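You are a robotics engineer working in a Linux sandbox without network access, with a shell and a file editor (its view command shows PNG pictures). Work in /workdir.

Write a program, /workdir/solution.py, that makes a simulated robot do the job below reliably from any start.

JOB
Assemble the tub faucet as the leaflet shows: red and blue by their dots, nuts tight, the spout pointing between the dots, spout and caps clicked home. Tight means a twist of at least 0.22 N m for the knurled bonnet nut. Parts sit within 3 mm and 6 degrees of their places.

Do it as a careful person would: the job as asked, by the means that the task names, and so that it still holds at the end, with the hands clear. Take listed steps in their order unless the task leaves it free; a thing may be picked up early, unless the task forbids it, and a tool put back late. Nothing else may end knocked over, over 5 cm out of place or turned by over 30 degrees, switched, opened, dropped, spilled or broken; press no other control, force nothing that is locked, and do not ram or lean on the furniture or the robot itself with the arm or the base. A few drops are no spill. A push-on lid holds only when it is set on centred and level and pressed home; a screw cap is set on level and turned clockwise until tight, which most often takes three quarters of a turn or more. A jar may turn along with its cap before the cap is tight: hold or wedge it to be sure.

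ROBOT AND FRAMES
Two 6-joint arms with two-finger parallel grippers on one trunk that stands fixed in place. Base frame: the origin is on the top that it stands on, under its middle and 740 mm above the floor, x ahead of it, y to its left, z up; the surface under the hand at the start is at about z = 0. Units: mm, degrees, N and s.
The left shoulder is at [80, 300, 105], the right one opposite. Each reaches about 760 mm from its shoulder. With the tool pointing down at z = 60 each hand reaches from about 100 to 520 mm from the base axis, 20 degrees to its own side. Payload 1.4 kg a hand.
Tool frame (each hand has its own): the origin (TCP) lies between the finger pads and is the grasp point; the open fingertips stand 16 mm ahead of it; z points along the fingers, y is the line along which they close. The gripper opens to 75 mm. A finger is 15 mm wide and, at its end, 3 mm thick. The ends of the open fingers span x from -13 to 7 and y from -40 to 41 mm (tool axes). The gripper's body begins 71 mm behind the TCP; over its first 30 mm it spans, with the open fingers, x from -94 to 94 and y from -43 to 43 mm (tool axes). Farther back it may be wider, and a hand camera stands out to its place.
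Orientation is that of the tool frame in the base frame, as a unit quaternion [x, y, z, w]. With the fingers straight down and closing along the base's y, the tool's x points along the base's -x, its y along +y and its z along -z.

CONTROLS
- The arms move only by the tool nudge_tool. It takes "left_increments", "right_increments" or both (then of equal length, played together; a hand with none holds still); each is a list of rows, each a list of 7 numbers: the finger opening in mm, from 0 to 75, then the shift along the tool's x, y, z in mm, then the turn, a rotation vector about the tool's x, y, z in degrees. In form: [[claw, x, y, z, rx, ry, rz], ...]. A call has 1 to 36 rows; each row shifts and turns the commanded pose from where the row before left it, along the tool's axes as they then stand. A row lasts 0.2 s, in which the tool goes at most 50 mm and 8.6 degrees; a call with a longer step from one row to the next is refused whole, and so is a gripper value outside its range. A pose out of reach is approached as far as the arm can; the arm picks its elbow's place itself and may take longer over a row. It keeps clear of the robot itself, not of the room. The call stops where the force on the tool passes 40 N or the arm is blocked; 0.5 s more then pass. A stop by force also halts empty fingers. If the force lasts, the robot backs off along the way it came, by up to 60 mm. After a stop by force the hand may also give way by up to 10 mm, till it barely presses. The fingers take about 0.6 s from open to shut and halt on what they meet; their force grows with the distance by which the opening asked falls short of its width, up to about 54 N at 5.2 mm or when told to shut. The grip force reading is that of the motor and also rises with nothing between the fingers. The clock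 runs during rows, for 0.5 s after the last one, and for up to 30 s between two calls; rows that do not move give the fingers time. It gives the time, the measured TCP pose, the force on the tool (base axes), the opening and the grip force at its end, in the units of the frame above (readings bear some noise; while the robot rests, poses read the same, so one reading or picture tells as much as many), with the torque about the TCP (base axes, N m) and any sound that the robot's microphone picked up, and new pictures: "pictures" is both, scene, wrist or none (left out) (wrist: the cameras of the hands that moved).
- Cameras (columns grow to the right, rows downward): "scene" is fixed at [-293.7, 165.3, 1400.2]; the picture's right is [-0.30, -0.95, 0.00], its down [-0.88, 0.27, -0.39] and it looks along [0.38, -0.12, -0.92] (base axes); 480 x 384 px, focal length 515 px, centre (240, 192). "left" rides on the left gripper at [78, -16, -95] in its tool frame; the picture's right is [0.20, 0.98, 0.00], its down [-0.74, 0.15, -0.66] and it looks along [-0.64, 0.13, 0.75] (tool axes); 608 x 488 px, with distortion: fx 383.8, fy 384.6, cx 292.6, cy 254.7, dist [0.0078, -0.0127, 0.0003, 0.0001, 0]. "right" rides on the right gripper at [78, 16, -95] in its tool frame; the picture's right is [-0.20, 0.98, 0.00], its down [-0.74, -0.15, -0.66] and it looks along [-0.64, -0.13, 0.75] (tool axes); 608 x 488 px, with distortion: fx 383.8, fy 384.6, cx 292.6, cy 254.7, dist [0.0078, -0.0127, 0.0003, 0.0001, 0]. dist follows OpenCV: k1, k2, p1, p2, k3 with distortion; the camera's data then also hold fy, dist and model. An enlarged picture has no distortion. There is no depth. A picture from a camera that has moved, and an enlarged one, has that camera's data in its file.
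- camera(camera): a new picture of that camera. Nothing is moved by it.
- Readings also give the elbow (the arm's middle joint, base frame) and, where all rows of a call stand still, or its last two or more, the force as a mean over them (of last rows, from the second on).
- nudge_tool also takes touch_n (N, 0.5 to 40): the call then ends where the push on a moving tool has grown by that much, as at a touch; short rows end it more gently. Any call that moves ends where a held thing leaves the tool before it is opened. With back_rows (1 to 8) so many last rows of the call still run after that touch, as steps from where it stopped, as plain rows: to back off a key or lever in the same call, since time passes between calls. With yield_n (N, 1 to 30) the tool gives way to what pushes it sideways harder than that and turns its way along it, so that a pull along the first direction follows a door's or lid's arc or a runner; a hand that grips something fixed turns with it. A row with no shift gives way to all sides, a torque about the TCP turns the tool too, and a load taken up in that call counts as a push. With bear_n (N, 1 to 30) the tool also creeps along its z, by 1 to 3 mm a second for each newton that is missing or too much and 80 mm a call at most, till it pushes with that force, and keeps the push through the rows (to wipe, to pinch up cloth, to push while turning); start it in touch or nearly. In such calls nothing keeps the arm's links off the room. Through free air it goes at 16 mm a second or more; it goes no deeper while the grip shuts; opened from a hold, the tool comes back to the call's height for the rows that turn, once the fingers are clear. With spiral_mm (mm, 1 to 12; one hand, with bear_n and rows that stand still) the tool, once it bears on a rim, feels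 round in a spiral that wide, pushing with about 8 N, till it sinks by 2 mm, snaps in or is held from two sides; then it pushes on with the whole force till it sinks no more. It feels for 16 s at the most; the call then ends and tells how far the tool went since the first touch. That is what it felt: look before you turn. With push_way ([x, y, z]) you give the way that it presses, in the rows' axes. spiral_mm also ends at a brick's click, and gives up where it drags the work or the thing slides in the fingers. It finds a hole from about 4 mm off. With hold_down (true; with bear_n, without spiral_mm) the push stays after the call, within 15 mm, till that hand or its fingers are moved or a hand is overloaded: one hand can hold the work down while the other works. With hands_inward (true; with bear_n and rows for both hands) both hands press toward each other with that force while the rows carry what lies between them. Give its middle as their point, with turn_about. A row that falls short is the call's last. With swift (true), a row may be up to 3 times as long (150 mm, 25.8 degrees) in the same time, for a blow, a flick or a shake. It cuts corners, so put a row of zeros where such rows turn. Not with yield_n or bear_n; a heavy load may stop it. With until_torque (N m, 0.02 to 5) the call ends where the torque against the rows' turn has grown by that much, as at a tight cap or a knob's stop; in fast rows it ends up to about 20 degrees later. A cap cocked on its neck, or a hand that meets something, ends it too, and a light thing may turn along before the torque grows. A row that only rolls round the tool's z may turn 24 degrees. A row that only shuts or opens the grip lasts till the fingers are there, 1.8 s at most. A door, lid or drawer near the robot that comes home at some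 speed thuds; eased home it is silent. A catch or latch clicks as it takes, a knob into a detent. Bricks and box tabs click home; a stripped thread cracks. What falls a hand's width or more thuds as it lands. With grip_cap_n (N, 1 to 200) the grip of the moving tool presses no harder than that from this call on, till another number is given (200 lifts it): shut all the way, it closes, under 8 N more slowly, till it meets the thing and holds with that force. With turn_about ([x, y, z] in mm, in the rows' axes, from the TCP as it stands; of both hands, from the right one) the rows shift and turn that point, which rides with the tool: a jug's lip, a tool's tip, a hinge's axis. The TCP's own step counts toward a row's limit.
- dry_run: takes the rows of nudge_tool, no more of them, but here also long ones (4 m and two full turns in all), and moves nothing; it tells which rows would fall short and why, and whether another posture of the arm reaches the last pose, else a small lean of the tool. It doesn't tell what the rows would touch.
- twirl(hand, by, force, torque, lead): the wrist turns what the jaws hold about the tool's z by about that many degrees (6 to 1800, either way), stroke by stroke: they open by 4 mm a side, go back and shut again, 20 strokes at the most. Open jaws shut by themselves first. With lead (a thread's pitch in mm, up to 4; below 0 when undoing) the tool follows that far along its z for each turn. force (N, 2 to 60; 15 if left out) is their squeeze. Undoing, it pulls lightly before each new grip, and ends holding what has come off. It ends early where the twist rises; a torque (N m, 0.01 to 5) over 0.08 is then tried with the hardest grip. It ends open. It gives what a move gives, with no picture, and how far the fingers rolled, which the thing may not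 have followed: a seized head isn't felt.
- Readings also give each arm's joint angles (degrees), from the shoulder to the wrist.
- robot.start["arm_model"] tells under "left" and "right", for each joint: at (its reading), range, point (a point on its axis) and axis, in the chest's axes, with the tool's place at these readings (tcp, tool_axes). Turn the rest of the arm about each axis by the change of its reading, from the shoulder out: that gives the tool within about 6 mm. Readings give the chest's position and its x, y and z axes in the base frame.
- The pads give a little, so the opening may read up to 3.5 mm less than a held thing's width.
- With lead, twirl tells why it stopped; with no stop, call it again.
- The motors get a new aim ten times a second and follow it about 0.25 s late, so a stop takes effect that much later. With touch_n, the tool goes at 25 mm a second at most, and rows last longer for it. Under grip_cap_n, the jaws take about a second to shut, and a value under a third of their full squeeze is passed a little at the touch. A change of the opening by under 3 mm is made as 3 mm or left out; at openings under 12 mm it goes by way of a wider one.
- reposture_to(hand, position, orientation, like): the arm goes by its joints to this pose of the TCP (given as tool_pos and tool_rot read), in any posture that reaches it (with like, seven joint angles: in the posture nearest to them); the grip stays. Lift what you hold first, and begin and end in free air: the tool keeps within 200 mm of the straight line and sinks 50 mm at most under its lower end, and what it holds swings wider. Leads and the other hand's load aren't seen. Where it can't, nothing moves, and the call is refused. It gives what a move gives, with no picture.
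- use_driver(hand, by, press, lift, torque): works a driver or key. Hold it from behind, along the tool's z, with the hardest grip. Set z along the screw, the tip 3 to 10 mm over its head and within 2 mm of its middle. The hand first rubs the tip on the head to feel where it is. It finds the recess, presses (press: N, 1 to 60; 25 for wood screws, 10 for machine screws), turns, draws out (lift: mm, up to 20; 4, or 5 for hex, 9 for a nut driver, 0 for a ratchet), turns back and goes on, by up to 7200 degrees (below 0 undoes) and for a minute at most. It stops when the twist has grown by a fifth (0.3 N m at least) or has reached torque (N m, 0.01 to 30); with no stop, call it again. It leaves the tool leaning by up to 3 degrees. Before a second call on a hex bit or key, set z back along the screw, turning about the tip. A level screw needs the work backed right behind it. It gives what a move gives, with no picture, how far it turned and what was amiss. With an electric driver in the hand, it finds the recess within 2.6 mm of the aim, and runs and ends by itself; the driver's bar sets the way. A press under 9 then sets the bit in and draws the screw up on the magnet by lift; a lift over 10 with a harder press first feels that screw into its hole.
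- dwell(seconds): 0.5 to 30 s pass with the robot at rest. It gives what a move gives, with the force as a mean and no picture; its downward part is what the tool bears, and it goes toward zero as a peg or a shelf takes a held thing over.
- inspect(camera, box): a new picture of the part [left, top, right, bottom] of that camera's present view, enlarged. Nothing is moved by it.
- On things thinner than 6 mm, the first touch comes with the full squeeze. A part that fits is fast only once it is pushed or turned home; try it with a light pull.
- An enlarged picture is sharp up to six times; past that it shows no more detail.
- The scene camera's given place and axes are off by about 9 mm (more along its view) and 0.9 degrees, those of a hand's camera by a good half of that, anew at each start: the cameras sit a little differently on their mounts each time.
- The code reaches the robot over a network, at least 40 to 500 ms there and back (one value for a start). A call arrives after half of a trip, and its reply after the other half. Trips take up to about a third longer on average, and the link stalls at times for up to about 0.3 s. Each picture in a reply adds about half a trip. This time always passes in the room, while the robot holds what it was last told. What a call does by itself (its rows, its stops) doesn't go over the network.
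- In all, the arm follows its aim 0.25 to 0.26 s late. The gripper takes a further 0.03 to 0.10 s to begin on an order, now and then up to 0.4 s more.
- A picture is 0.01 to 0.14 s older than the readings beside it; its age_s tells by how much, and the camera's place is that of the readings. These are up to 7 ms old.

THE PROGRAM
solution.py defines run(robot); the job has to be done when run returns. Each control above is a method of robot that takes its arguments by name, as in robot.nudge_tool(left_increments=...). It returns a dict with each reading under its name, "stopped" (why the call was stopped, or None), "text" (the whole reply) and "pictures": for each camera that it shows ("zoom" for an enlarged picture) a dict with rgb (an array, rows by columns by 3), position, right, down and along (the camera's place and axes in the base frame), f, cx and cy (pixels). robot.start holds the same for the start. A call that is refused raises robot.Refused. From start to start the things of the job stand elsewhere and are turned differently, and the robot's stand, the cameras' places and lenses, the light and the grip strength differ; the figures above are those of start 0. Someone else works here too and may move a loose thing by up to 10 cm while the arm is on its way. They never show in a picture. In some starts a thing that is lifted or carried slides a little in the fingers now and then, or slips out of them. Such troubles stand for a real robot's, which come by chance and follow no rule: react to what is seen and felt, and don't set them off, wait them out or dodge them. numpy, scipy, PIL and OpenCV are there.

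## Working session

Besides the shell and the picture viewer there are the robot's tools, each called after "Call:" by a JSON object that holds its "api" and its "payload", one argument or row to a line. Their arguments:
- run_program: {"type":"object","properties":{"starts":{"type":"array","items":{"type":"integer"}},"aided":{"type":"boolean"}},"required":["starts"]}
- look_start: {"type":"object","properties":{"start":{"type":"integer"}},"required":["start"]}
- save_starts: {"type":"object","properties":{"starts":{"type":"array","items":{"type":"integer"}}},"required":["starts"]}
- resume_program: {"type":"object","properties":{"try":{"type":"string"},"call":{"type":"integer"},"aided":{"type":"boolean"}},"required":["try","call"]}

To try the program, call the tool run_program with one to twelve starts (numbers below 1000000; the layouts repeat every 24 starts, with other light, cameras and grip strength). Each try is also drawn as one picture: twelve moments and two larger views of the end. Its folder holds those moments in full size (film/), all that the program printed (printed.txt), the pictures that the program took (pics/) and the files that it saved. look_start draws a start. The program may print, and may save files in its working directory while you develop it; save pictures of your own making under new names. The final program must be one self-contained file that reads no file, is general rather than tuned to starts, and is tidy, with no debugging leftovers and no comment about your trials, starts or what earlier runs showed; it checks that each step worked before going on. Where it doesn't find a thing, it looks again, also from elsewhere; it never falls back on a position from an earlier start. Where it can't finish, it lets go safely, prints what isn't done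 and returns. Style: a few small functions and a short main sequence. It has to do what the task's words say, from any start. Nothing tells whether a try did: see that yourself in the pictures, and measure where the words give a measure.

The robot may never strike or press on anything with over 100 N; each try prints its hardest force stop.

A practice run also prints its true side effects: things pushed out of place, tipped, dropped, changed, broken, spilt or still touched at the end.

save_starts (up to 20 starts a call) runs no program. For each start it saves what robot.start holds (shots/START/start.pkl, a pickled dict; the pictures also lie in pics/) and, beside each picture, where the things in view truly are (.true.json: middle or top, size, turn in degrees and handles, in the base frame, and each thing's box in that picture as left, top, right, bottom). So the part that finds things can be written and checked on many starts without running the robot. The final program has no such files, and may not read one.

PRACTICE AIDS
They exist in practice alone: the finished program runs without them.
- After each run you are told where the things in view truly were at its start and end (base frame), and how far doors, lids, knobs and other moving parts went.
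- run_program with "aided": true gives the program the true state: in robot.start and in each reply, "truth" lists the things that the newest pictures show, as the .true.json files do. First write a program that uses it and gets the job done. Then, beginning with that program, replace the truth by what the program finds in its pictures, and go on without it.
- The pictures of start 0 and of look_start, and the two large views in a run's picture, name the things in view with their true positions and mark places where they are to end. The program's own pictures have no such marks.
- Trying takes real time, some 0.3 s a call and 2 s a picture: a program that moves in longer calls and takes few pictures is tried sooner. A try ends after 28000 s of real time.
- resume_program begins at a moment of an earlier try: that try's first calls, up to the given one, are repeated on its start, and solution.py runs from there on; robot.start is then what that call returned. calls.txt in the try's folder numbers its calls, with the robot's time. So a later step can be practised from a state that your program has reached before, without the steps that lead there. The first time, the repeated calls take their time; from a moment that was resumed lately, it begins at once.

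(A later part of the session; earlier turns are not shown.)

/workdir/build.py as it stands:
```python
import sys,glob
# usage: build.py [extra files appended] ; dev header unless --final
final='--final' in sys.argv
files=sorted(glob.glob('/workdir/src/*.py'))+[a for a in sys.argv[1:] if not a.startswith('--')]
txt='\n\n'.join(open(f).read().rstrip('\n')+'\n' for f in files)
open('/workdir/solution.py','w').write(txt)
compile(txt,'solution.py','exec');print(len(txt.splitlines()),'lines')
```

```bash
cd /workdir && python3 build.py dev.py && python3 -c "import solution" && wc -l solution.py src/*.py dev.py
```

```text
2021 lines
  2021 solution.py
    13 src/00_head.py
    96 src/10_kin.py
   204 src/20_arm.py
   150 src/25_shapes.py
   105 src/30_survey.py
   194 src/35_find.py
   157 src/40_room.py
   152 src/45_plan.py
    97 src/50_moves.py
    96 src/60_hands.py
   138 src/65_search.py
   169 src/67_carry.py
   250 src/70_job.py
    58 src/80_main.py
   114 dev.py
  4014 total
```

```bash
cd /workdir && cat src/67_carry.py src/70_job.py src/80_main.py
```

```text
# ---------------------------------------------------------------- taking and setting down


def see_round(arm):
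    """Measures in the hand's own picture how a round part lies in the fingers."""
    thing, view, found = arm.held, look(arm), []
    pads = view.tcp @ shift((2, 0, 6))
    view.room = hand_mask(view, 3, loaded=False)
    for drop, tilt in itertools.product((0, 5, 10, 15), (0, -10, 10)):
        guess = shift(-drop * UP) @ pads @ spin(1, tilt) @ inv(pads) @ view.tcp @ thing.hold
        pose, agreement = fit(thing.shape, guess, [view], (2.5, 1.5, 2.5, 1, 3, 1), (4, 2.5, 1.5, 1, 0.7), pads)
        found.append((rating(agreement) + 0.07 * (drop == tilt == 0), inv(view.tcp) @ pose))
    thing.rated, hold = best(found)
    thing.hold = hold if thing.rated > 0.2 else thing.hold
    view.load = apply(thing.hold, thing.shape[:, :3])
    view.room = hand_mask(view, 3)
    return [view]


def see_spout(bench, arm):
    """Measures how the spout lies in the fingers. It hides their own camera's view, so the other hand looks."""
    spout, pose, found = arm.held, arm.tcp() @ arm.held.hold, []
    pads = pose @ shift(apply(inv(spout.hold), (2, 0, 6)))
    del bench.eyes[1:]
    views = look_at(bench, apply(pose, (0, -30, 30)), 4, 260, 58)
    park(bench, arm.other)
    for drop, tilt in itertools.product((0, 8, 16), (0, -7, 7, -14, 14, -21, 21)):
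        guess = shift(-drop * UP) @ pads @ spin(0, tilt) @ inv(pads) @ pose
        rated, seen = settle(spout, guess, views, (8, 5, 3, 2, 1.5, 1), (4, 4, 4, 3, 2, 2))
        found.append((rated + 0.05 * (drop == tilt == 0), inv(arm.tcp()) @ seen))
    spout.rated, hold = best(found)
    spout.hold = hold if spout.rated > 0.22 else spout.hold
    return views if spout.rated > 0.22 else []


def see_hold(bench, arm):
    """Measures how the held part lies in the fingers, where it may have slid or turned; returns the pictures."""
    check_hold(arm)
    return see_spout(bench, arm) if arm.holds_spout() else see_round(arm)


def check_hold(arm):
    thing = arm.held
    if not is_gripped(arm, thing):
        thing.lose(arm.tcp() @ thing.hold)
        arm.held = None
        raise Trouble(f"the {thing.name} is not in the fingers")


def confirm(bench, thing, view):
    """Fits a part anew from close by; a loose one is lost if it is not seen there, or better seen beside."""
    rivals = [0.08]
    if thing is bench.spout:
        rated, pose = best([settle(thing, shift((*aside, 0)) @ thing.pose, [view], (4, 2.5, 1.5, 1), (4, 4, 1.5, 0, 0, 0.7))
                            for aside in ((0, 0), (4, 0), (-4, 0), (0, 4), (0, -4))])
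        rivals = [0.16]
    else:
        rated, pose = settle(thing, thing.pose, [view])
    if thing in bench.loose():
        seen = sightings(thing, hue_shares([view], thing.level), [view], bench.bare(thing) & around(middle(pose), 45))
        rivals += [other for other, place in seen if norm(middle(place) - middle(pose)) > 6]
    if rated >= max(rivals):
        thing.pose = pose
    elif not thing.mounted:
        thing.lose(thing.pose)
        raise Trouble(f"the {thing.name} is no longer where it was")


def choose(bench, thing, goal):
    """The arm and the grip to take a part with, and where to set it down on its way to the goal, if at all."""
    options = choices(bench, thing, goal, rise_to(thing))
    if thing in bench.loose() and (not options or options[0][0] > 22):
        options += [option for arm in bench.arms for option in odd_choices(bench, arm, thing)]
        options.sort(key=lambda option: option[0])
    for margin, count in ((5, 40), (1, 200)):
        for _, arm, way, rest in options[:count]:
            park(bench, arm.other)
            pose = thing.pose @ way
            if arm.reaches(backed_off(pose, rise_over(thing), exit_for(thing, thing.pose)), pose, margin):
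                return arm, way, rest
    raise Trouble(f"no hand gets hold of the {thing.name}")


def squared(hold):
    """The hold of a lying part once the fingers have turned it parallel to themselves."""
    turn = Rotation.align_vectors([hold[:3, 2] * [1, 0, 1]], [hold[:3, 2]])[0].as_rotvec(degrees=True)
    hold = shift((2, 0, 10)) @ twist(np.r_[0, 0, 0, turn]) @ shift((-2, 0, -10)) @ hold
    return shift((0, -hold[1, 3], 0)) @ hold


def take(bench, arm, thing, way):
    """Shuts the fingers on a part with this grip."""
    way_out, pads = exit_for(thing, thing.pose), (2, 0, 10)
    arm.opening = gap_for(thing)
    go(bench, arm, backed_off(thing.pose @ way, rise_over(thing), way_out))
    confirm(bench, thing, look(arm))
    with contextlib.suppress(Short):
        glide(arm, backed_off(thing.pose @ way, 2, way_out))
    with contextlib.suppress(Short):
        trim(arm, thing.pose @ way, pads, 0.6)
    if norm(apply(arm.tcp(), pads) - apply(thing.pose @ way, pads)) > 6:
        raise Trouble(f"the fingers do not get round the {thing.name}")
    with contextlib.suppress(Short):
        grip(arm, 0.0)
    hold = inv(arm.tcp()) @ thing.pose
    thing.hold, thing.pose, arm.held = squared(hold) if is_lying(thing) else hold, None, thing
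    check_hold(arm)


def lift(arm):
    glide(arm, backed_off(arm.tcp(), rise_over(arm.held), exit_for(arm.held, arm.tcp() @ arm.held.hold, True)), 8)
    check_hold(arm)


def best_seat(bench, arm, goals, rise):
    """Of the held part's poses at these goals, the cost and the pose that suit the arm best."""
    thing, goals = arm.held, np.reshape(goals, (-1, 1, 4, 4))
    seats = (goals @ (HEADINGS[:1] if thing.kind == "spout" else HEADINGS)).reshape(-1, 4, 4)
    costs = effort(arm, seats @ inv(thing.hold), rise, gap_for(thing), bench.blocks(), exit_for(thing, seats[0], True), 4.0)
    costs += 12 * (seats[:, 2, 2] < 0.5)
    return costs.min(), seats[costs.argmin()]


def let_go(arm, pose):
    thing = arm.held
    relax(arm)
    grip(arm, gap_for(thing))
    thing.pose, arm.held = pose, None
    glide(arm, backed_off(arm.tcp(), 38 if thing.kind == "spout" else 25, exit_for(thing, pose)))


def set_down(bench, arm, rest):
    """Puts the held part on this rest if the arm gets there, else on another one."""
    thing = arm.held
    cost, seat = best_seat(bench, arm, rest, rise_over(thing)) if rest is not None else (np.inf, None)
    if np.isinf(cost):
        cost, seat = best_seat(bench, arm, rests(bench, thing, goal_of(bench, thing)), rise_over(thing))
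    if np.isinf(cost):
        raise Trouble(f"there is no place to set the {thing.name} down")
    if thing is bench.spout:
        seat = thread(bench, arm, seat)
        glide(arm, shift(4.5 * UP) @ seat @ inv(thing.hold), 4)
        let_go(arm, seat)
        thing.lose(seat)
        return search(bench, thing)
    go(bench, arm, backed_off(seat @ inv(thing.hold), rise_over(thing), slanting))
    see_hold(bench, arm)
    glide(arm, backed_off(seat @ inv(thing.hold), 12))
    glide(arm, backed_off(seat @ inv(thing.hold), -1))
    let_go(arm, shift((middle(arm.tcp() @ thing.hold) - middle(seat)) * [1, 1, 0]) @ seat)


def fetch(bench, thing, goal):
    """Gets a part into a hand that can bring it to its goal; returns that arm and the part's pose there."""
    for _ in range(4):
        arm, rest = next((arm for arm in bench.arms if arm.held), None), None
        if arm is None:
            if thing.pose is None:
                search(bench, thing)
            arm, way, rest = choose(bench, thing, goal)
            take(bench, arm, thing, way)
            lift(arm)
        if thing is not bench.spout:
            see_hold(bench, arm)
        cost, seat = best_seat(bench, arm, goal, rise_to(thing))
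        if rest is None and np.isfinite(cost):
            return arm, seat
        set_down(bench, arm, rest)
    raise Trouble(f"no hand can bring the {thing.name} to its place")
# ---------------------------------------------------------------- putting the parts on

# For each part: the height of its seat and of its peg's top, and how deep in the part the peg meets its hole.
FITS = {"cartridge": (50, RIM, 0), "nut": (62, 131, 17), "cover": (DECK, 131, 38), "knob": (87, 131, 0), "cap": (123, 131, 0),
        "flange": (DECK, POST_TOP, 0), "spout": (57, POST_TOP, 0), "button": (169, 177.5, 0)}
TIGHT, SLIDING, CLICKING = ("cartridge", "knob"), ("nut", "cover", "flange"), ("cap", "spout", "button")
TRIES = ((0, 0), (2.5, 0), (-2.5, 0), (0, 2.5), (0, -2.5), (5, 0), (-5, 0), (3, 3), (-3, -3), (3, -3), (-3, 3))
ASIDE = np.vstack([np.zeros(3)] + [far * HEADINGS[::2, :3, 0] for far in (10, 20, 32, 45)])


def rise_to(thing):
    """How far above its seat a part is brought."""
    low, top, _ = FITS[thing.kind]
    return top - low + 16.0


def goal_of(bench, thing):
    low = FITS[thing.kind][0]
    if thing.kind == "button":
        return bench.spout.pose @ shift((*PIN, low - FITS["spout"][0]))
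    return bench.plate.pose @ shift((bench.valves[thing.colour], 0, low) if thing.colour else (*POST, low))


def peg_of(thing):
    """The edges of what a part goes on, in the frame of the part's goal."""
    def above(kind, lowest):
        shape = SHAPES[kind] + np.r_[0, 0, FITS[kind][0], np.zeros(11)]
        return shape[shape[:, 2] > lowest]

    if thing.kind == "button":
        shape = above("spout", 163) - np.r_[PIN, np.zeros(12)]
        shape = shape[norm(shape[:, :2], axis=1) < 8]
    elif thing.kind in ("flange", "spout"):
        shape = post((0, 0))
    elif thing.kind == "cartridge":
        shape = valve((0, 0))
    else:
        shape = above("cartridge", {"nut": RIM, "cover": 80, "knob": 87, "cap": 123}[thing.kind])
    return shape - np.r_[0, 0, FITS[thing.kind][0], np.zeros(11)]


def lookout(bench, arm, seat, peg):
    """The tool pose over a seat from which the camera sees the top of the peg past the held part."""
    (view,), thing = see_round(arm), arm.held
    poses = shift(ASIDE + rise_to(thing) * UP) @ seat @ inv(thing.hold)
    top = apply(seat, peg[peg[:, 2] > peg[:, 2].max() - 12, :3][::5])
    hidden = 1 - view.shows(view.project(apply(view.tcp @ inv(poses), np.vstack([top + 5 * UP, top])))).mean(1)
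    costs = effort(arm, shift(-8 * UP) @ poses, 8, gap_for(thing), bench.blocks()) / 4 + norm(ASIDE, axis=1) / 10 + 25 * hidden
    return poses[costs.argmin()]


def hover(bench, arm, seat, peg):
    """Holds the part over its peg; returns pictures that show both."""
    thing = arm.held
    for _ in range(3):
        before = thing.hold
        go(bench, arm, shift(rise_to(thing) * UP) @ seat @ inv(before) if arm.holds_spout() else lookout(bench, arm, seat, peg))
        views = see_hold(bench, arm)
        if norm(step_between(before, thing.hold)[3:]) < 5:
            break
    return views


def sight(bench, arm, seat):
    """Returns the held part's seat as pictures of its peg show it; from one picture, the peg's height is taken as known."""
    thing, peg, found = arm.held, peg_of(arm.held), []
    views, wobble = hover(bench, arm, seat, peg), 2.5 * (thing.kind == "nut")
    for x, y in ((0, 0), (4, 0), (-4, 0), (0, 4), (0, -4)):
        freedom = (2, 2, 2 if len(views) > 1 else 0.7, wobble, wobble, 0)
        pose, agreement = fit(peg, shift((x, y, 0)) @ seat, views, freedom, (4, 2.5, 1.5, 1, 0.7))
        found.append((rating(agreement) + 0.07 * (x == y == 0), pose))
    rated, seen = best(found)
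    if rated < 0.2 and sum(outline(peg, seat, view)[3].sum() for view in views) > 15 and not thing.doubted:
        thing.doubted = bench.doubt = True
        raise Trouble(f"the peg for the {thing.name} is not seen")
    top = (0, 0, FITS[thing.kind][1] - FITS[thing.kind][0])
    return shift((apply(seen, top) - apply(seat, top)) * [1, 1, len(views) > 1] * (rated > 0.25)) @ seat


def height_over(arm, seat):
    return (arm.tcp() @ arm.held.hold)[2, 3] - seat[2, 3]


def depth_in(arm, seat):
    """How far the held part is on its peg; what the hand gives under its push is left out."""
    low, top, hollow = FITS[arm.held.kind]
    return top - low - hollow - height_over(arm, seat) - 0.12 * arm.force


def is_beside(arm, seat):
    """True if the held part's mouth is too far off the peg's axis to be on it."""
    return not is_near(arm.tcp() @ arm.held.hold @ shift(FITS[arm.held.kind][2] * UP), seat, 7)


def enter(bench, arm, seat):
    """Tries to bring the held part onto its peg; True if it is well on it."""
    thing, (low, top, hollow) = arm.held, FITS[arm.held.kind]
    mouth, entry = apply(thing.hold, (0, 0, hollow)), top - low - hollow
    forces = (7, 12, 17, 22, 27) if thing.kind in TIGHT else (7,) if np.isfinite(leverage(thing, inv(thing.hold))) else ()

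    def at(height):
        return shift(height * UP) @ seat @ inv(thing.hold)

    if height_over(arm, seat) > entry + 7:
        glide(arm, at(height_over(arm, seat)))
    glide(arm, at(entry + 5))
    trim(arm, at(entry + 3.5), mouth, 1.5)
    for depth in (1, 6) if forces else (1, 6, 8, 10):
        creep(arm, at(entry - depth), mouth)
    for force in forces:
        if depth_in(arm, seat) > 3.5 or thing.clicked or (force > 7 and depth_in(arm, seat) < 1):
            break
        bear(arm, at(height_over(arm, seat) - 1.5), mouth, -force * UP)
    if arm.force > 14 and not thing.clicked:
        bear(arm, at(height_over(arm, seat)), mouth, -6 * UP)
    if arm.holds_spout() and depth_in(arm, seat) > 3.5 and not thing.clicked:
        see_hold(bench, arm)
    return thing.clicked or depth_in(arm, seat) > 3.5 and not is_beside(arm, seat)


def thread(bench, arm, seat):
    """Brings the held part onto its peg, feeling round for it if need be; returns the seat that it has found."""
    thing, seat = arm.held, sight(bench, arm, seat)
    ahead = unit((arm.tcp() @ arm.mount - seat)[:3, 3] * [1, 1, 0])
    for forth, aside in TRIES:
        tried = shift(forth * ahead + aside * np.cross(UP, ahead)) @ seat
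        if enter(bench, arm, tried):
            return tried
        glide(arm, shift((depth_in(arm, tried) + 9) * UP) @ arm.tcp())
        see_hold(bench, arm)
    bench.doubt = True
    raise Trouble(f"the {thing.name} does not go onto its peg")


def push_home(arm, seat):
    """Pushes the held part down its peg, ever harder where it sticks, till it clicks or stands firm on its seat."""
    thing, force, firm = arm.held, 6.0, 0
    mouth, pose = apply(thing.hold, (0, 0, FITS[thing.kind][2])), seat @ inv(thing.hold)
    way = unit(seat[:3, 3] - apply(pose, (2, 0, 6))) if thing.kind == "spout" else -UP
    if thing.kind in SLIDING:
        glide(arm, pose, 4)
    if thing.kind == "spout":
        glide(arm, shift(min(5, height_over(arm, seat)) * UP) @ pose, 4)
        trim(arm, shift(height_over(arm, seat) * UP) @ pose, mouth)
    for _ in range(40):
        before = height_over(arm, seat)
        bear(arm, shift((before - 1.5) * UP) @ pose, mouth, force * way)
        height = height_over(arm, seat)
        firm += height < 2.5 and thing.kind not in CLICKING
        if thing.clicked or firm and (thing.kind in SLIDING or firm > 2 or height < -3):
            return
        stuck = firm or before - height < 1.0
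        hardest = stuck and (arm.force > 34 or force > 50)
        if hardest and abs(height) < 5 and thing.kind not in CLICKING:
            return
        if hardest or is_beside(arm, seat) or height < -8:
            break
        force += 4.5 * bool(stuck)
    raise Trouble(f"the {thing.name} does not go home")


def on_peg(thing, goal, views):
    """How well the views show a part on its peg, and how far above its seat."""
    found = []
    for height in (0, 4, 8, 13, 20, 28, 36):
        pose, agreement = fit(thing.shape, shift(height * UP) @ goal, views, (2, 2, 1.5, 0, 0, 0), (3, 2, 1.5, 1))
        found.append((rating(agreement) + 0.06 * (height == 0), pose[2, 3] - goal[2, 3]))
    return best(found)


def find_on_peg(bench, thing, goal):
    """Looks from the side whether a part has stayed on its peg."""
    thing.pose = thing.last if thing.pose is None else thing.pose
    rated, height = on_peg(thing, goal, look_at(bench, apply(goal, (0, 0, thing.height / 2)), 3, 230, 50))
    thing.pose, thing.mounted = shift(height * UP) @ goal, True
    if rated < 0.2:
        thing.lose(goal)


def put_on(bench, thing):
    """Puts a part on its peg and pushes it home; one that is on but not home is gripped anew."""
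    goal, held = goal_of(bench, thing), any(arm.held for arm in bench.arms)
    if thing.clicked:
        return
    if thing.mounted or thing.kind in KINDS and thing.pose is None and not held and thing.last is not None and is_near(thing.last, goal):
        find_on_peg(bench, thing, goal)
    again, seat = thing.mounted, goal
    if again and thing.kind not in CLICKING and thing.pose[2, 3] < goal[2, 3] + 2.2:
        return
    if again:
        arm, way, _ = choose(bench, thing, goal)
        take(bench, arm, thing, way)
    else:
        arm, seat = fetch(bench, thing, goal)
        seat = thread(bench, arm, seat)
    if not thing.clicked:
        push_home(arm, seat)
    if not thing.clicked:
        check_hold(arm)
    thing.mounted = True
    let_go(arm, goal)
    if not thing.clicked and not again:
        rated, height = on_peg(thing, goal, [look(arm)])
        if rated < 0.2 or height > 3.5:
            raise Trouble(f"the {thing.name} is not seen on its seat")


def stroke_for(bench, nut):
    """The arm and the tool poses, in clockwise order and 5 degrees apart, of the longest turn that the nut can be given."""
    (poses, costs), found = grips(nut), []
    for arm in bench.arms:
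        free = effort(arm, nut.pose @ poses, 12, gap_for(nut), bench.blocks()) < 11
        for row, first in zip(*np.nonzero(free & ~np.roll(free, -1, 1))):
            count = min(15, free[row, (first - np.arange(len(HEADINGS))) % len(HEADINGS)].argmin())
            found.append((count - 3 * costs[row], arm, nut.pose @ spin(2, -np.arange(0, 12 * count - 11, 5.0)) @ poses[row, first]))
    if not found:
        raise Trouble(f"no hand can turn the {nut.name}")
    return best(found)[1:]


def screw(arm, nut, poses):
    """Grips the nut and turns it through these poses; returns how far it went if it came to a stop, else None."""
    trim(arm, poses[0], apply(inv(poses[0]) @ nut.pose, (0, 0, HOLDS["nut"][1])), 1.0, 2)
    grip(arm, 0.0)
    if not is_gripped(arm, nut):
        raise Trouble(f"the fingers have missed the {nut.name}")
    for first in range(1, len(poses), 3):
        follow(arm, arm.joints_for(poses[first:first + 3]))
        nut.turned += 5 * len(poses[first:first + 3])
        if abs(arm.torque) > 0.32:
            return 5 * first


def tighten(bench, nut):
    """Turns a nut stroke by stroke, till it also stands against a fresh grip."""
    (arm, stroke), stopped = stroke_for(bench, nut), False
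    arm.opening = gap_for(nut)
    go(bench, arm, shift(12 * UP) @ stroke[0])
    glide(arm, stroke[0])
    while nut.turned < 2500:
        poses = shift(-min(nut.turned / 270, 4) * UP) @ stroke
        stop = screw(arm, nut, poses)
        relax(arm)
        grip(arm, gap_for(nut))
        if stopped and stop is not None and stop < 30:
            return glide(arm, shift(15 * UP) @ arm.tcp())
        stopped = stop is not None
        reached = norm(step_between(poses, arm.tcp())[:, 3:], axis=1).argmin()
        follow(arm, arm.joints_for(poses[reached::-1]))
    raise Trouble(f"the {nut.name} does not get tight")
# ---------------------------------------------------------------- the job


def back_off(bench, arm):
    """After a trouble: leaves a part that is on its peg there, and lifts the hand and what else it holds clear."""
    arm.resync()
    thing, rise = arm.held, 30.0
    if thing and not thing.clicked and not is_gripped(arm, thing):
        thing.lose(arm.tcp() @ thing.hold)
        arm.held = None
    if arm.held:
        goal = goal_of(bench, thing)
        over = (arm.tcp() @ thing.hold - goal)[:3, 3]
        if thing.clicked or thing.kind != "spout" and norm(over[:2]) < 10 and depth_in(arm, goal) > 3.5:
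            thing.mounted = True
            return let_go(arm, shift(max(over[2], 0) * (not thing.clicked) * UP) @ goal)
        thing.mounted, rise = False, rise_to(thing) - over[2] if norm(over[:2]) < 25 else rise
    elif arm.opening == 0:
        grip(arm, float(np.clip(arm.width + 20, 40, 75)))
    if rise > 0 and clearance(arm, arm.q[None], hand_balls(arm.hand, arm.opening), bench.blocks(), 40.0)[0] < 35:
        glide(arm, shift(rise * UP) @ arm.tcp())


def attempt(bench, step, *things):
    """Tries a step till it has worked; False if it won't."""
    for count in range(7):
        try:
            if bench.doubt or count == 3 and step is not find_things:
                find_plate_again(bench)
            step(bench, *things)
            return True
        except (Trouble, bench.robot.Refused) as trouble:
            print("trouble:", trouble)
        for arm in bench.arms:
            with contextlib.suppress(Trouble, bench.robot.Refused):
                back_off(bench, arm)
    return False


def retire(bench):
    """Sets down what a hand still holds, and takes both hands clear."""
    for arm in bench.arms:
        if arm.held:
            set_down(bench, arm, None)
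    for arm in sorted(bench.arms, key=lambda arm: arm.tcp()[2, 3]):
        park(bench, arm)


def run(robot):
    bench = Bench(robot)
    steps = [("find the parts", find_things)]
    for thing in bench.parts:
        steps.append((f"put the {thing.name} on", put_on, thing))
        steps += [(f"tighten the {thing.name}", tighten, thing)] * (thing.kind == "nut")
    while steps and attempt(bench, *steps[0][1:]):
        steps.pop(0)
    attempt(bench, retire)
    print("Not done: " + ", ".join(step[0] for step in steps) if steps else "The faucet is assembled.")
```

```bash
cd /workdir && cat dev.py src/60_hands.py src/50_moves.py
```

```text
import pickle,time,os,traceback,resource,builtins
np.set_printoptions(precision=1,suppress=True,linewidth=200)
def log(*a): builtins.print(*a,file=open('log.txt','a'))
def print(*a): log('##',*a);builtins.print(*a) if 'rouble' not in str(a[0]) else None
class Spy:
    def __init__(s,r): s.r=r;s.start=r.start;s.Refused=r.Refused;s.n=0;s.truth={};s.now=[];s.t=0;s.see(r.start)
    def see(s,o):
        s.t=o.get('time',s.t)
        if o.get('truth'): s.now=o['truth']
        for t in o.get('truth') or []: s.truth[(t['name'],tuple(t['centre']))]=t
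    def __getattr__(s,k):
        def f(**kw):
            try: o=getattr(s.r,k)(**kw)
            except s.Refused as e: log('   ! REFUSED',s.n,k,e);raise
            s.n+=1;s.see(o)
            odd=[l for l in o['text'].split('\n') if not l.startswith(('left_','right_','time','chest','taken','left joints','right joints')) and 'every row is in' not in l]
            if odd: log('   !',s.n,k,str(odd)[:260])
            return o
        return f
KIND={'valve cartridge':'cartridge','valve cover':'cover','crystal knob':'knob','spout flange':'flange','knurled bonnet nut':'nut','index cap':'cap','diverter button':'button','arched spout':'spout','spout holder':'holder','faucet deck plate':'plate'}
def state(a,tag,want=None):
    r=a.reply;T=a.tcp();P=T@a.held.hold if a.held else T
    log(f'  [{a.robot.n}] {tag}',P[:3,3],'' if want is None else f'miss {P[:3,3]-want[:3,3]}','F',r[a.hand+'_wrist_force'],r[a.hand+'_wrist_torque'][2],'w',a.width)
def near_truth(rb,kind,p,pool=None):
    c=[t for t in (pool or rb.now) if KIND.get(t['name'])==kind]
    if not c: return None
    t=min(c,key=lambda t:norm(np.array(t['centre'])-p));return t['centre'],t['foot_top_z'],t['tilt'],t['yaw']
def tilt_of(P): return round(float(np.degrees(np.arccos(np.clip(P[2,2],-1,1)))),1)
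def yaw_of(P): return round(float(np.degrees(np.arctan2(P[1,0],P[0,0]))),1)
def plain(o): return {k:v for k,v in vars(o).items() if k not in('robot','other','held','reply','shape')}
def save(b,tag):
    rb=b.robot
    pickle.dump((rb.n,b.calibration.guess,[plain(a) for a in b.arms],[plain(t) for t in b.things],{k:getattr(b,k) for k in('fixed','table','valves','eyes','doubt')},[a.held and b.things.index(a.held) for a in b.arms]),open(f'{tag}.pkl','wb'));log('SAVED',tag,rb.n,'t',rb.t,'cpu',round(time.process_time()),'MB',resource.getrusage(0).ru_maxrss//1024)
def restore(rb,f):
    start=rb.start;rb.start=pickle.load(open('/workdir/shots/0/start.pkl','rb'));b=Bench(rb);rb.start=start
    rb.n,b.calibration.guess,A,T,D,H=pickle.load(open(f,'rb'));vars(b).update(D)
    for o,d in zip(b.arms+b.things,A+T): vars(o).update(d)
    for a,h in zip(b.arms,H): a.held=None if h is None else b.things[h]
    return b
def after(name):
    def deco(g):
        f=globals()[name]
        def w(*a,**k):
            r=f(*a,**k);g(r,*a,**k);return r
        globals()[name]=w
    return deco
def keep(tag,v,a,**k):
    d={x:y for x,y in vars(v).items() if x not in('arm','rgb','room','hues')};d['png']=cv2.imencode('.jpg',v.rgb,[1,97,cv2.IMWRITE_JPEG_SAMPLING_FACTOR,cv2.IMWRITE_JPEG_SAMPLING_FACTOR_444])[1];d.update(k);d['tint']=a.tint;d['truth']=a.robot.now
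    os.makedirs('views',exist_ok=True);pickle.dump(d,open(f'views/{a.robot.n:04d}_{tag}.pkl','wb'))
def centre_of(th,P): return apply(P,(0,-57.5,60) if th.kind=='spout' else (0,0,getattr(th,'height',0)/2))
@after('see_hold')
def _(r,b,a):
    P=a.tcp()@a.held.hold;c=centre_of(a.held,P);t=near_truth(a.robot,a.held.kind,c)
    for k,v in enumerate(r): keep(f'hold{k or ""}_'+a.held.kind,v,v.arm,part=P,kind=a.held.kind)
    log(f'  [{a.robot.n}] inhand {a.held.rated:.2f}',c,'tilt',tilt_of(P),'tcp in part',inv(a.held.hold)[2,3].round(1),'w',a.width,'' if t is None else f'err {c-t[0]} true tilt {t[2]}'+(f' yaw {yaw_of(P)} {t[3]}' if a.holds_spout() else ''))
@after('choose')
def _(r,b,th,goal): log(' plan',th.name,r[0].hand,'lean',np.degrees(np.arctan2(-r[1][2,0],-r[1][2,2])).round(),'at',th.pose[:3,3],'relay',None if r[2] is None else (r[2][:2,3],yaw_of(inv(goal)@r[2])))
@after('sight')
def _(r,b,a,seat): log('  sight',r[:3,3],'moved',(r-seat)[:2,3],'aside',((a.tcp()@a.held.hold)-seat)[:2,3],'rated',np.round(FITTED[-5:],2).tolist())
FITTED=[]
@after('fit')
def _(r,*a,**k): FITTED.append(rating(r[1]));del FITTED[:-5]
@after('enter')
def _(r,b,a,seat): state(a,f'enter {r} depth {depth_in(a,seat):.1f}',seat)
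@after('bear')
def _(r,a,pose,pt,push): state(a,f'bear {norm(push):.0f}',pose@a.held.hold if a.held else pose)
@after('let_go')
def _(r,a,pose):
    v=look(a);th=[t for t in BENCH.things if t.pose is pose][0];keep('left_'+th.kind,v,a,part=pose,kind=th.kind)
    log('  left',th.kind,centre_of(th,pose),yaw_of(pose),'truth',near_truth(a.robot,th.kind,centre_of(th,pose)))
@after('stroke_for')
def _(r,*a): log(' stroke',r[0].hand,'lean',180-tilt_of(r[1][0]),'span',5*len(r[1])-5)
@after('screw')
def _(r,a,nut,poses): log(f'  [{a.robot.n}] screw',r,nut.turned,'torque',a.torque,'most',max(TORQUES[:-1],default=0),'F',round(a.force),'w',a.width);TORQUES.clear()
TORQUES=[]
@after('follow')
def _(r,a,*x,**k):
    if a.opening==0 and not a.held: TORQUES.append(abs(a.torque))
_confirm=confirm
def confirm(b,th,v):
    old=th.pose;keep('rest_'+th.kind,v,v.arm,part=old,kind=th.kind)
    try: _confirm(b,th,v)
    finally:
        r,p=settle(th,old if th.pose is None else th.pose,[v]);p=p if th.pose is None else th.pose;c=centre_of(th,p);t=near_truth(b.robot,th.kind,c)
        log(f'  [{b.robot.n}] settle {r:.2f} moved',(p-old)[:3,3],yaw_of(inv(old)@p),'' if t is None else f'err {c-t[0]} yaw {yaw_of(p)} {t[3]}')
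@after('on_peg')
def _(r,th,goal,V): log('  on_peg',len(V),np.round(r,2).tolist())
@after('find_on_post')
def _(r,b): log('  on_post',round(b.spout.rated,2),centre_of(b.spout,b.spout.pose),yaw_of(b.spout.pose),tilt_of(b.spout.pose),near_truth(b.robot,'spout',centre_of(b.spout,b.spout.pose)))
def show(b,things):
    out=''
    for th in things:
        if th.pose is None: out+=f'{th.kind[:3]} NONE ';continue
        c=centre_of(th,th.pose);t=near_truth(b.robot,th.kind,c,list(b.robot.truth.values()))
        out+=f'{th.kind[:3]} {th.rated:.2f}'+('' if t is None else f'/{norm((c-t[0])[:2]):.0f}')+' '
    log(' found',out.replace(' 0.',' .'))
@after('find_all')
def _(r,b,v): show(b,b.things)
@after('search')
def _(r,b,th): show(b,[th])
@after('look_at')
def _(r,b,place,*a,**kw):
    log(f'  [{b.robot.n}] looked at',place,[v.arm.hand[0]+str(round(norm(v.eye-place))) for v in r])
    for k,v in enumerate(r): keep(f'look{k}',v,v.arm)
_attempt=attempt
def attempt(b,step,*things):
    global BENCH;BENCH=b;tag='_'.join([step.__name__]+[t.name.replace(' ','_') for t in things]);log('STEP',tag);TORQUES.clear()
    r=_attempt(b,step,*things);save(b,tag)
    if step is find_things: b.calibration.views.clear();b.calibration.marks.clear();b.calibration.matches.clear()
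    return r
_run=run
def run(robot):
    try: _run(Spy(robot))
    except Exception: log(traceback.format_exc());builtins.print('CRASH',traceback.format_exc()[-300:])
# ---------------------------------------------------------------- the bench, and looking at it

PARKED = np.array([-32.0, -32, 92, 75, 0, 0])
OUTLOOKS = np.array([spin(2, side) @ spin(1, 180 - slope) @ spin(2, roll) @ shift(-far * UP) @ spin(0, -10)
                     for side in range(0, 360, 20) for slope in (12, 25, 38, 52, 64) for roll in range(0, 360, 30)
                     for far in (230, 290, 370, 470)])


class Bench:
    """What is known of the table, and the two arms that work on it."""

    def __init__(self, robot):
        self.robot, self.arms = robot, [Arm(robot, hand) for hand in BASE]
        self.arms[0].other, self.arms[1].other = self.arms[::-1]
        self.calibration = Calibration(self.arms)
        self.things = [Thing(kind, colour) for kind in ("cartridge", "nut", "cover", "knob", "cap") for colour in ("red", "blue")]
        self.things += [Thing(kind) for kind in ("flange", "spout", "button", "holder", "plate")]
        self.parts, (self.spout, _, self.holder, self.plate) = self.things[:-2], self.things[-4:]
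        self.fixed, self.table, self.valves, self.eyes, self.doubt = list(FOOTINGS), None, {}, [np.zeros(3)], False

    def loose(self):
        return [thing for thing in self.parts if thing.kind in KINDS and not thing.mounted]

    def blocks(self, *without):
        return self.fixed + [solid for thing in self.things if thing not in without and thing.pose is not None
                             for solid in solids(thing)]

    def bare(self, *without):
        """The cells of the table on which nothing is known to stand."""
        cells, feet = np.insert(TABLE, 2, 8.0, -1), [drum(shift(place), 95, 20) for place in (*BASE.values(), (0, 0, 0))]
        return self.table & (np.min([distance(solid, cells) for solid in self.blocks(*without) + feet], 0) > 0)


def park(bench, arm):
    posture = PARKED * MIRROR[arm.hand]
    if abs(arm.q - posture).max() > 4:
        travel(arm, posture, bench.blocks())


def go(bench, arm, pose):
    if not arm.other.holds_spout():
        park(bench, arm.other)
    travel(arm, arm.joints_for(pose), bench.blocks())


def look(arm):
    view = arm.view(arm.robot.camera(camera=arm.hand)["pictures"][arm.hand])
    view.hues = hues(view)
    return view


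def looks_from(bench, arm, poses):
    """Pictures from those of these tool poses that the arm gets to."""
    views = []
    for pose in poses:
        try:
            go(bench, arm, pose)
            views.append(look(arm))
        except Trouble as trouble:
            print("a look is left out:", trouble)
    return views


def look_at(bench, place, count, far=230.0, slope=0.0):
    """Pictures of a place from about this far and this far off the upright, from sides that have not been used yet."""
    eyes, busy = shift(place) @ OUTLOOKS, [arm for arm in bench.arms if arm.holds_spout()]
    lines, blocks = np.linspace(place, eyes[:, :3, 3], 9)[2:], bench.blocks()
    costs = abs(norm(eyes[:, :3, 3] - place, axis=1) - far) / 50 + 6 * abs(np.cos(np.radians(slope)) + eyes[:, 2, 2])
    costs[np.min([distance(solid, lines) for solid in bench.fixed], (0, 1)) < 10] = np.inf
    for arm in busy:
        blocks += arm_blocks(arm)
        gaps = [norm(lines - ball[:3], axis=2) - ball[3] for ball in np.vstack([arm.body(), arm.fist()])]
        costs += np.maximum(30 - np.min(gaps, (0, 1)), 0) / 4
    options = []
    for arm in [arm for arm in bench.arms if arm not in busy]:
        poses = eyes @ inv(arm.mount)
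        high = np.flatnonzero((apply(poses, [(0, 0, 16), (-94, 0, -55)])[..., 2].min(1) > 125) & np.isfinite(costs))
        totals = costs[high] + effort(arm, shift(-15 * UP) @ poses[high], 15, arm.opening, blocks)
        options.append((-totals.min(initial=np.inf), arm, high, totals))
    (_, arm, high, totals), chosen = best(options), []
    while len(chosen) < count and np.isfinite(totals).any():
        apart = norm(eyes[high, None, :3, 3] - np.array(bench.eyes), axis=2).min(1)
        chosen.append(high[(totals + 6 * np.exp(-apart / 80)).argmin()])
        bench.eyes.append(eyes[chosen[-1], :3, 3])
    return looks_from(bench, arm, eyes[chosen] @ inv(arm.mount))


def study_plate(bench, arm, count=5):
    """Pictures of the plate from postures like those of the work, which differ as much as they can."""
    places = shift(apply(bench.plate.pose, [(x, 0, z) for x in (-VALVE, 0, VALVE) for z in (115, 150)]))
    poses = (places[:, None, None] @ HEADINGS[::2, None] @ spin(1, [190, 175, 160, 140])).reshape(-1, 4, 4)
    poses = poses[effort(arm, poses, 10, arm.opening, bench.blocks()) < 2.5]
    postures, chosen = arm.joints_for(poses) * [1, 1, 1, 1, 1, 0.4], [0]
    while len(poses) and len(chosen) <= count:
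        chosen.append(norm(postures[:, None] - postures[chosen], axis=2).min(1).argmax())
    return looks_from(bench, arm, poses[sorted(set(chosen[1:]), key=lambda k: postures[k, 5])])
# ---------------------------------------------------------------- moving soft joints with friction

FRICTION = np.array([0.52, 0.47, 0.42, 1.0, 1.2, 0.92])  # degrees by which a moving joint trails its aim
LOADED = np.array([0.0, 0.135, 0.13, 0.55, 0.3, 0.0])  # and more for each N m that it bears
SAG = np.array([0.0, 0.022, 0.045, -0.08, 0.0, 0.0])  # degrees by which it hangs below its aim for each N m
STIFFNESS = np.radians([80, 80, 80, 10, 10, 10])  # N m for each degree
SPOUT_WEIGHT = 2.8
SUBSETS = np.array(list(itertools.product((0, 1), repeat=6)))


def drag(arm, q, way):
    """By how much the aim must lead the joints if they are to move this way."""
    load, carried = gravity_torque(arm.hand, q), 0.0
    if arm.holds_spout():
        carried = gravity_torque(arm.hand, q, [(6, SPOUT_WEIGHT, apply(arm.held.hold, (0, -48, 65)))])
    return way * (FRICTION + LOADED * abs(load + carried)) - SAG * load - carried / STIFFNESS


def follow(arm, path, **options):
    steps = np.diff(np.vstack([arm.q, path]), axis=0)
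    way = np.clip(steps / 0.02, -1, 1) * (abs(path - arm.q).max(0) > 0.1)
    aims = path + drag(arm, path, way)
    play({arm: arm.through(aims) + [aims[-1]]}, **options)


def ease(arm, aim, rows=3):
    rows = max(rows, arm.count(arm.aim, aim))
    play({arm: list(np.linspace(arm.aim, aim, rows + 1)[1:]) + [aim]})


def glide(arm, pose, pace=6.0):
    """Moves the TCP along a straight line, by about so many millimetres in a row and slower at the end."""
    start = arm.tcp()
    step = step_between(start, pose)
    shares = np.linspace(0, 1, int(max(norm(step[:3]), 3 * norm(step[3:])) / pace) + 4)[1:]
    path = arm.joints_for(np.array([start @ twist(step * share) for share in 1 - (1 - shares) ** 1.4]))
    if slack(path).min() < -22:
        raise Trouble(f"a place is out of the {arm.hand} arm's reach")
    follow(arm, path)


def creep(arm, pose, point, height=1.0):
    """Takes one small step that brings a point of the tool to where this pose puts it; False if none would help.

    Each joint that moves adds an error of its own, so the fewest and finest joints that will do are chosen."""
    now = arm.tcp()
    weights = np.array([2.0, 2.0, 1 / height, 60, 60, 30])
    miss = np.r_[apply(pose, point) - apply(now, point), Rotation.from_matrix(pose[:3, :3] @ now[:3, :3].T).as_rotvec()] * weights
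    slopes = np.radians(jacobian(arm.hand, arm.q, apply(now, point))) * weights[:, None]
    steps = np.linalg.pinv(slopes * SUBSETS[:, None], 1e-6) @ miss * SUBSETS
    rest = arm.q + drag(arm, arm.q, 0)
    lead, wanted = arm.aim - rest, arm.q + drag(arm, arm.q, np.sign(steps)) - rest
    ready = lead * np.sign(steps) > 0.7 * abs(wanted)
    errors = SUBSETS * (np.where(ready, 0.11, 0.17) + 0.1 * abs(steps)) * norm(slopes, axis=0)
    pick = (norm(miss - steps @ slopes.T, axis=1) ** 2 + norm(errors, axis=1) ** 2 + 0.3 * SUBSETS.sum(1)).argmin()
    if pick:
        ease(arm, np.where(SUBSETS[pick], rest + steps[pick] + np.where(ready[pick], lead, 0.88 * wanted[pick]), arm.aim))
    return pick > 0


def trim(arm, pose, point, height=1.0, steps=6):
    for _ in range(steps):
        if not creep(arm, pose, point, height):
            break


def bear(arm, pose, point, push):
    """Aims beyond a pose, so that the tool gives this push (N) at a point once it is there."""
    q = arm.joints_for(pose)
    torque = push / 1000 @ jacobian(arm.hand, q, apply(pose, point))[:3]
    ease(arm, q + torque / STIFFNESS + drag(arm, q, np.clip((q - arm.q) / 0.2, -1, 1)), 6)


def relax(arm):
    ease(arm, arm.q + drag(arm, arm.q, 0))


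def grip(arm, opening, **options):
    arm.opening = opening
    play({arm: [arm.aim] * 3}, **options)


def travel(arm, goal, blocks):
    """Takes the hand and its load through free air to a posture."""
    if slack(goal) < -2:
        raise Trouble(f"a place is out of the {arm.hand} arm's reach")
    balls = hand_balls(arm.hand, max(arm.opening, arm.width))
    if arm.held:
        points = apply(arm.held.hold, arm.held.shape[::len(arm.held.shape) // 60, :3])
        balls = np.vstack([balls, np.insert(points, 3, 0.0, 1)])
    path = [arm.q]
    for end in route(arm, goal, balls, blocks + arm_blocks(arm.other)):
        shares = np.linspace(0, np.pi, int(1.7 * arm.count(path[-1], end)) + 4)[1:, None]
        path += list(path[-1] + (end - path[-1]) * (1 - np.cos(shares)) / 2)
    follow(arm, np.array(path[1:]))
    if abs(arm.q - goal).max() > 2.0:
        arm.resync(goal)
```

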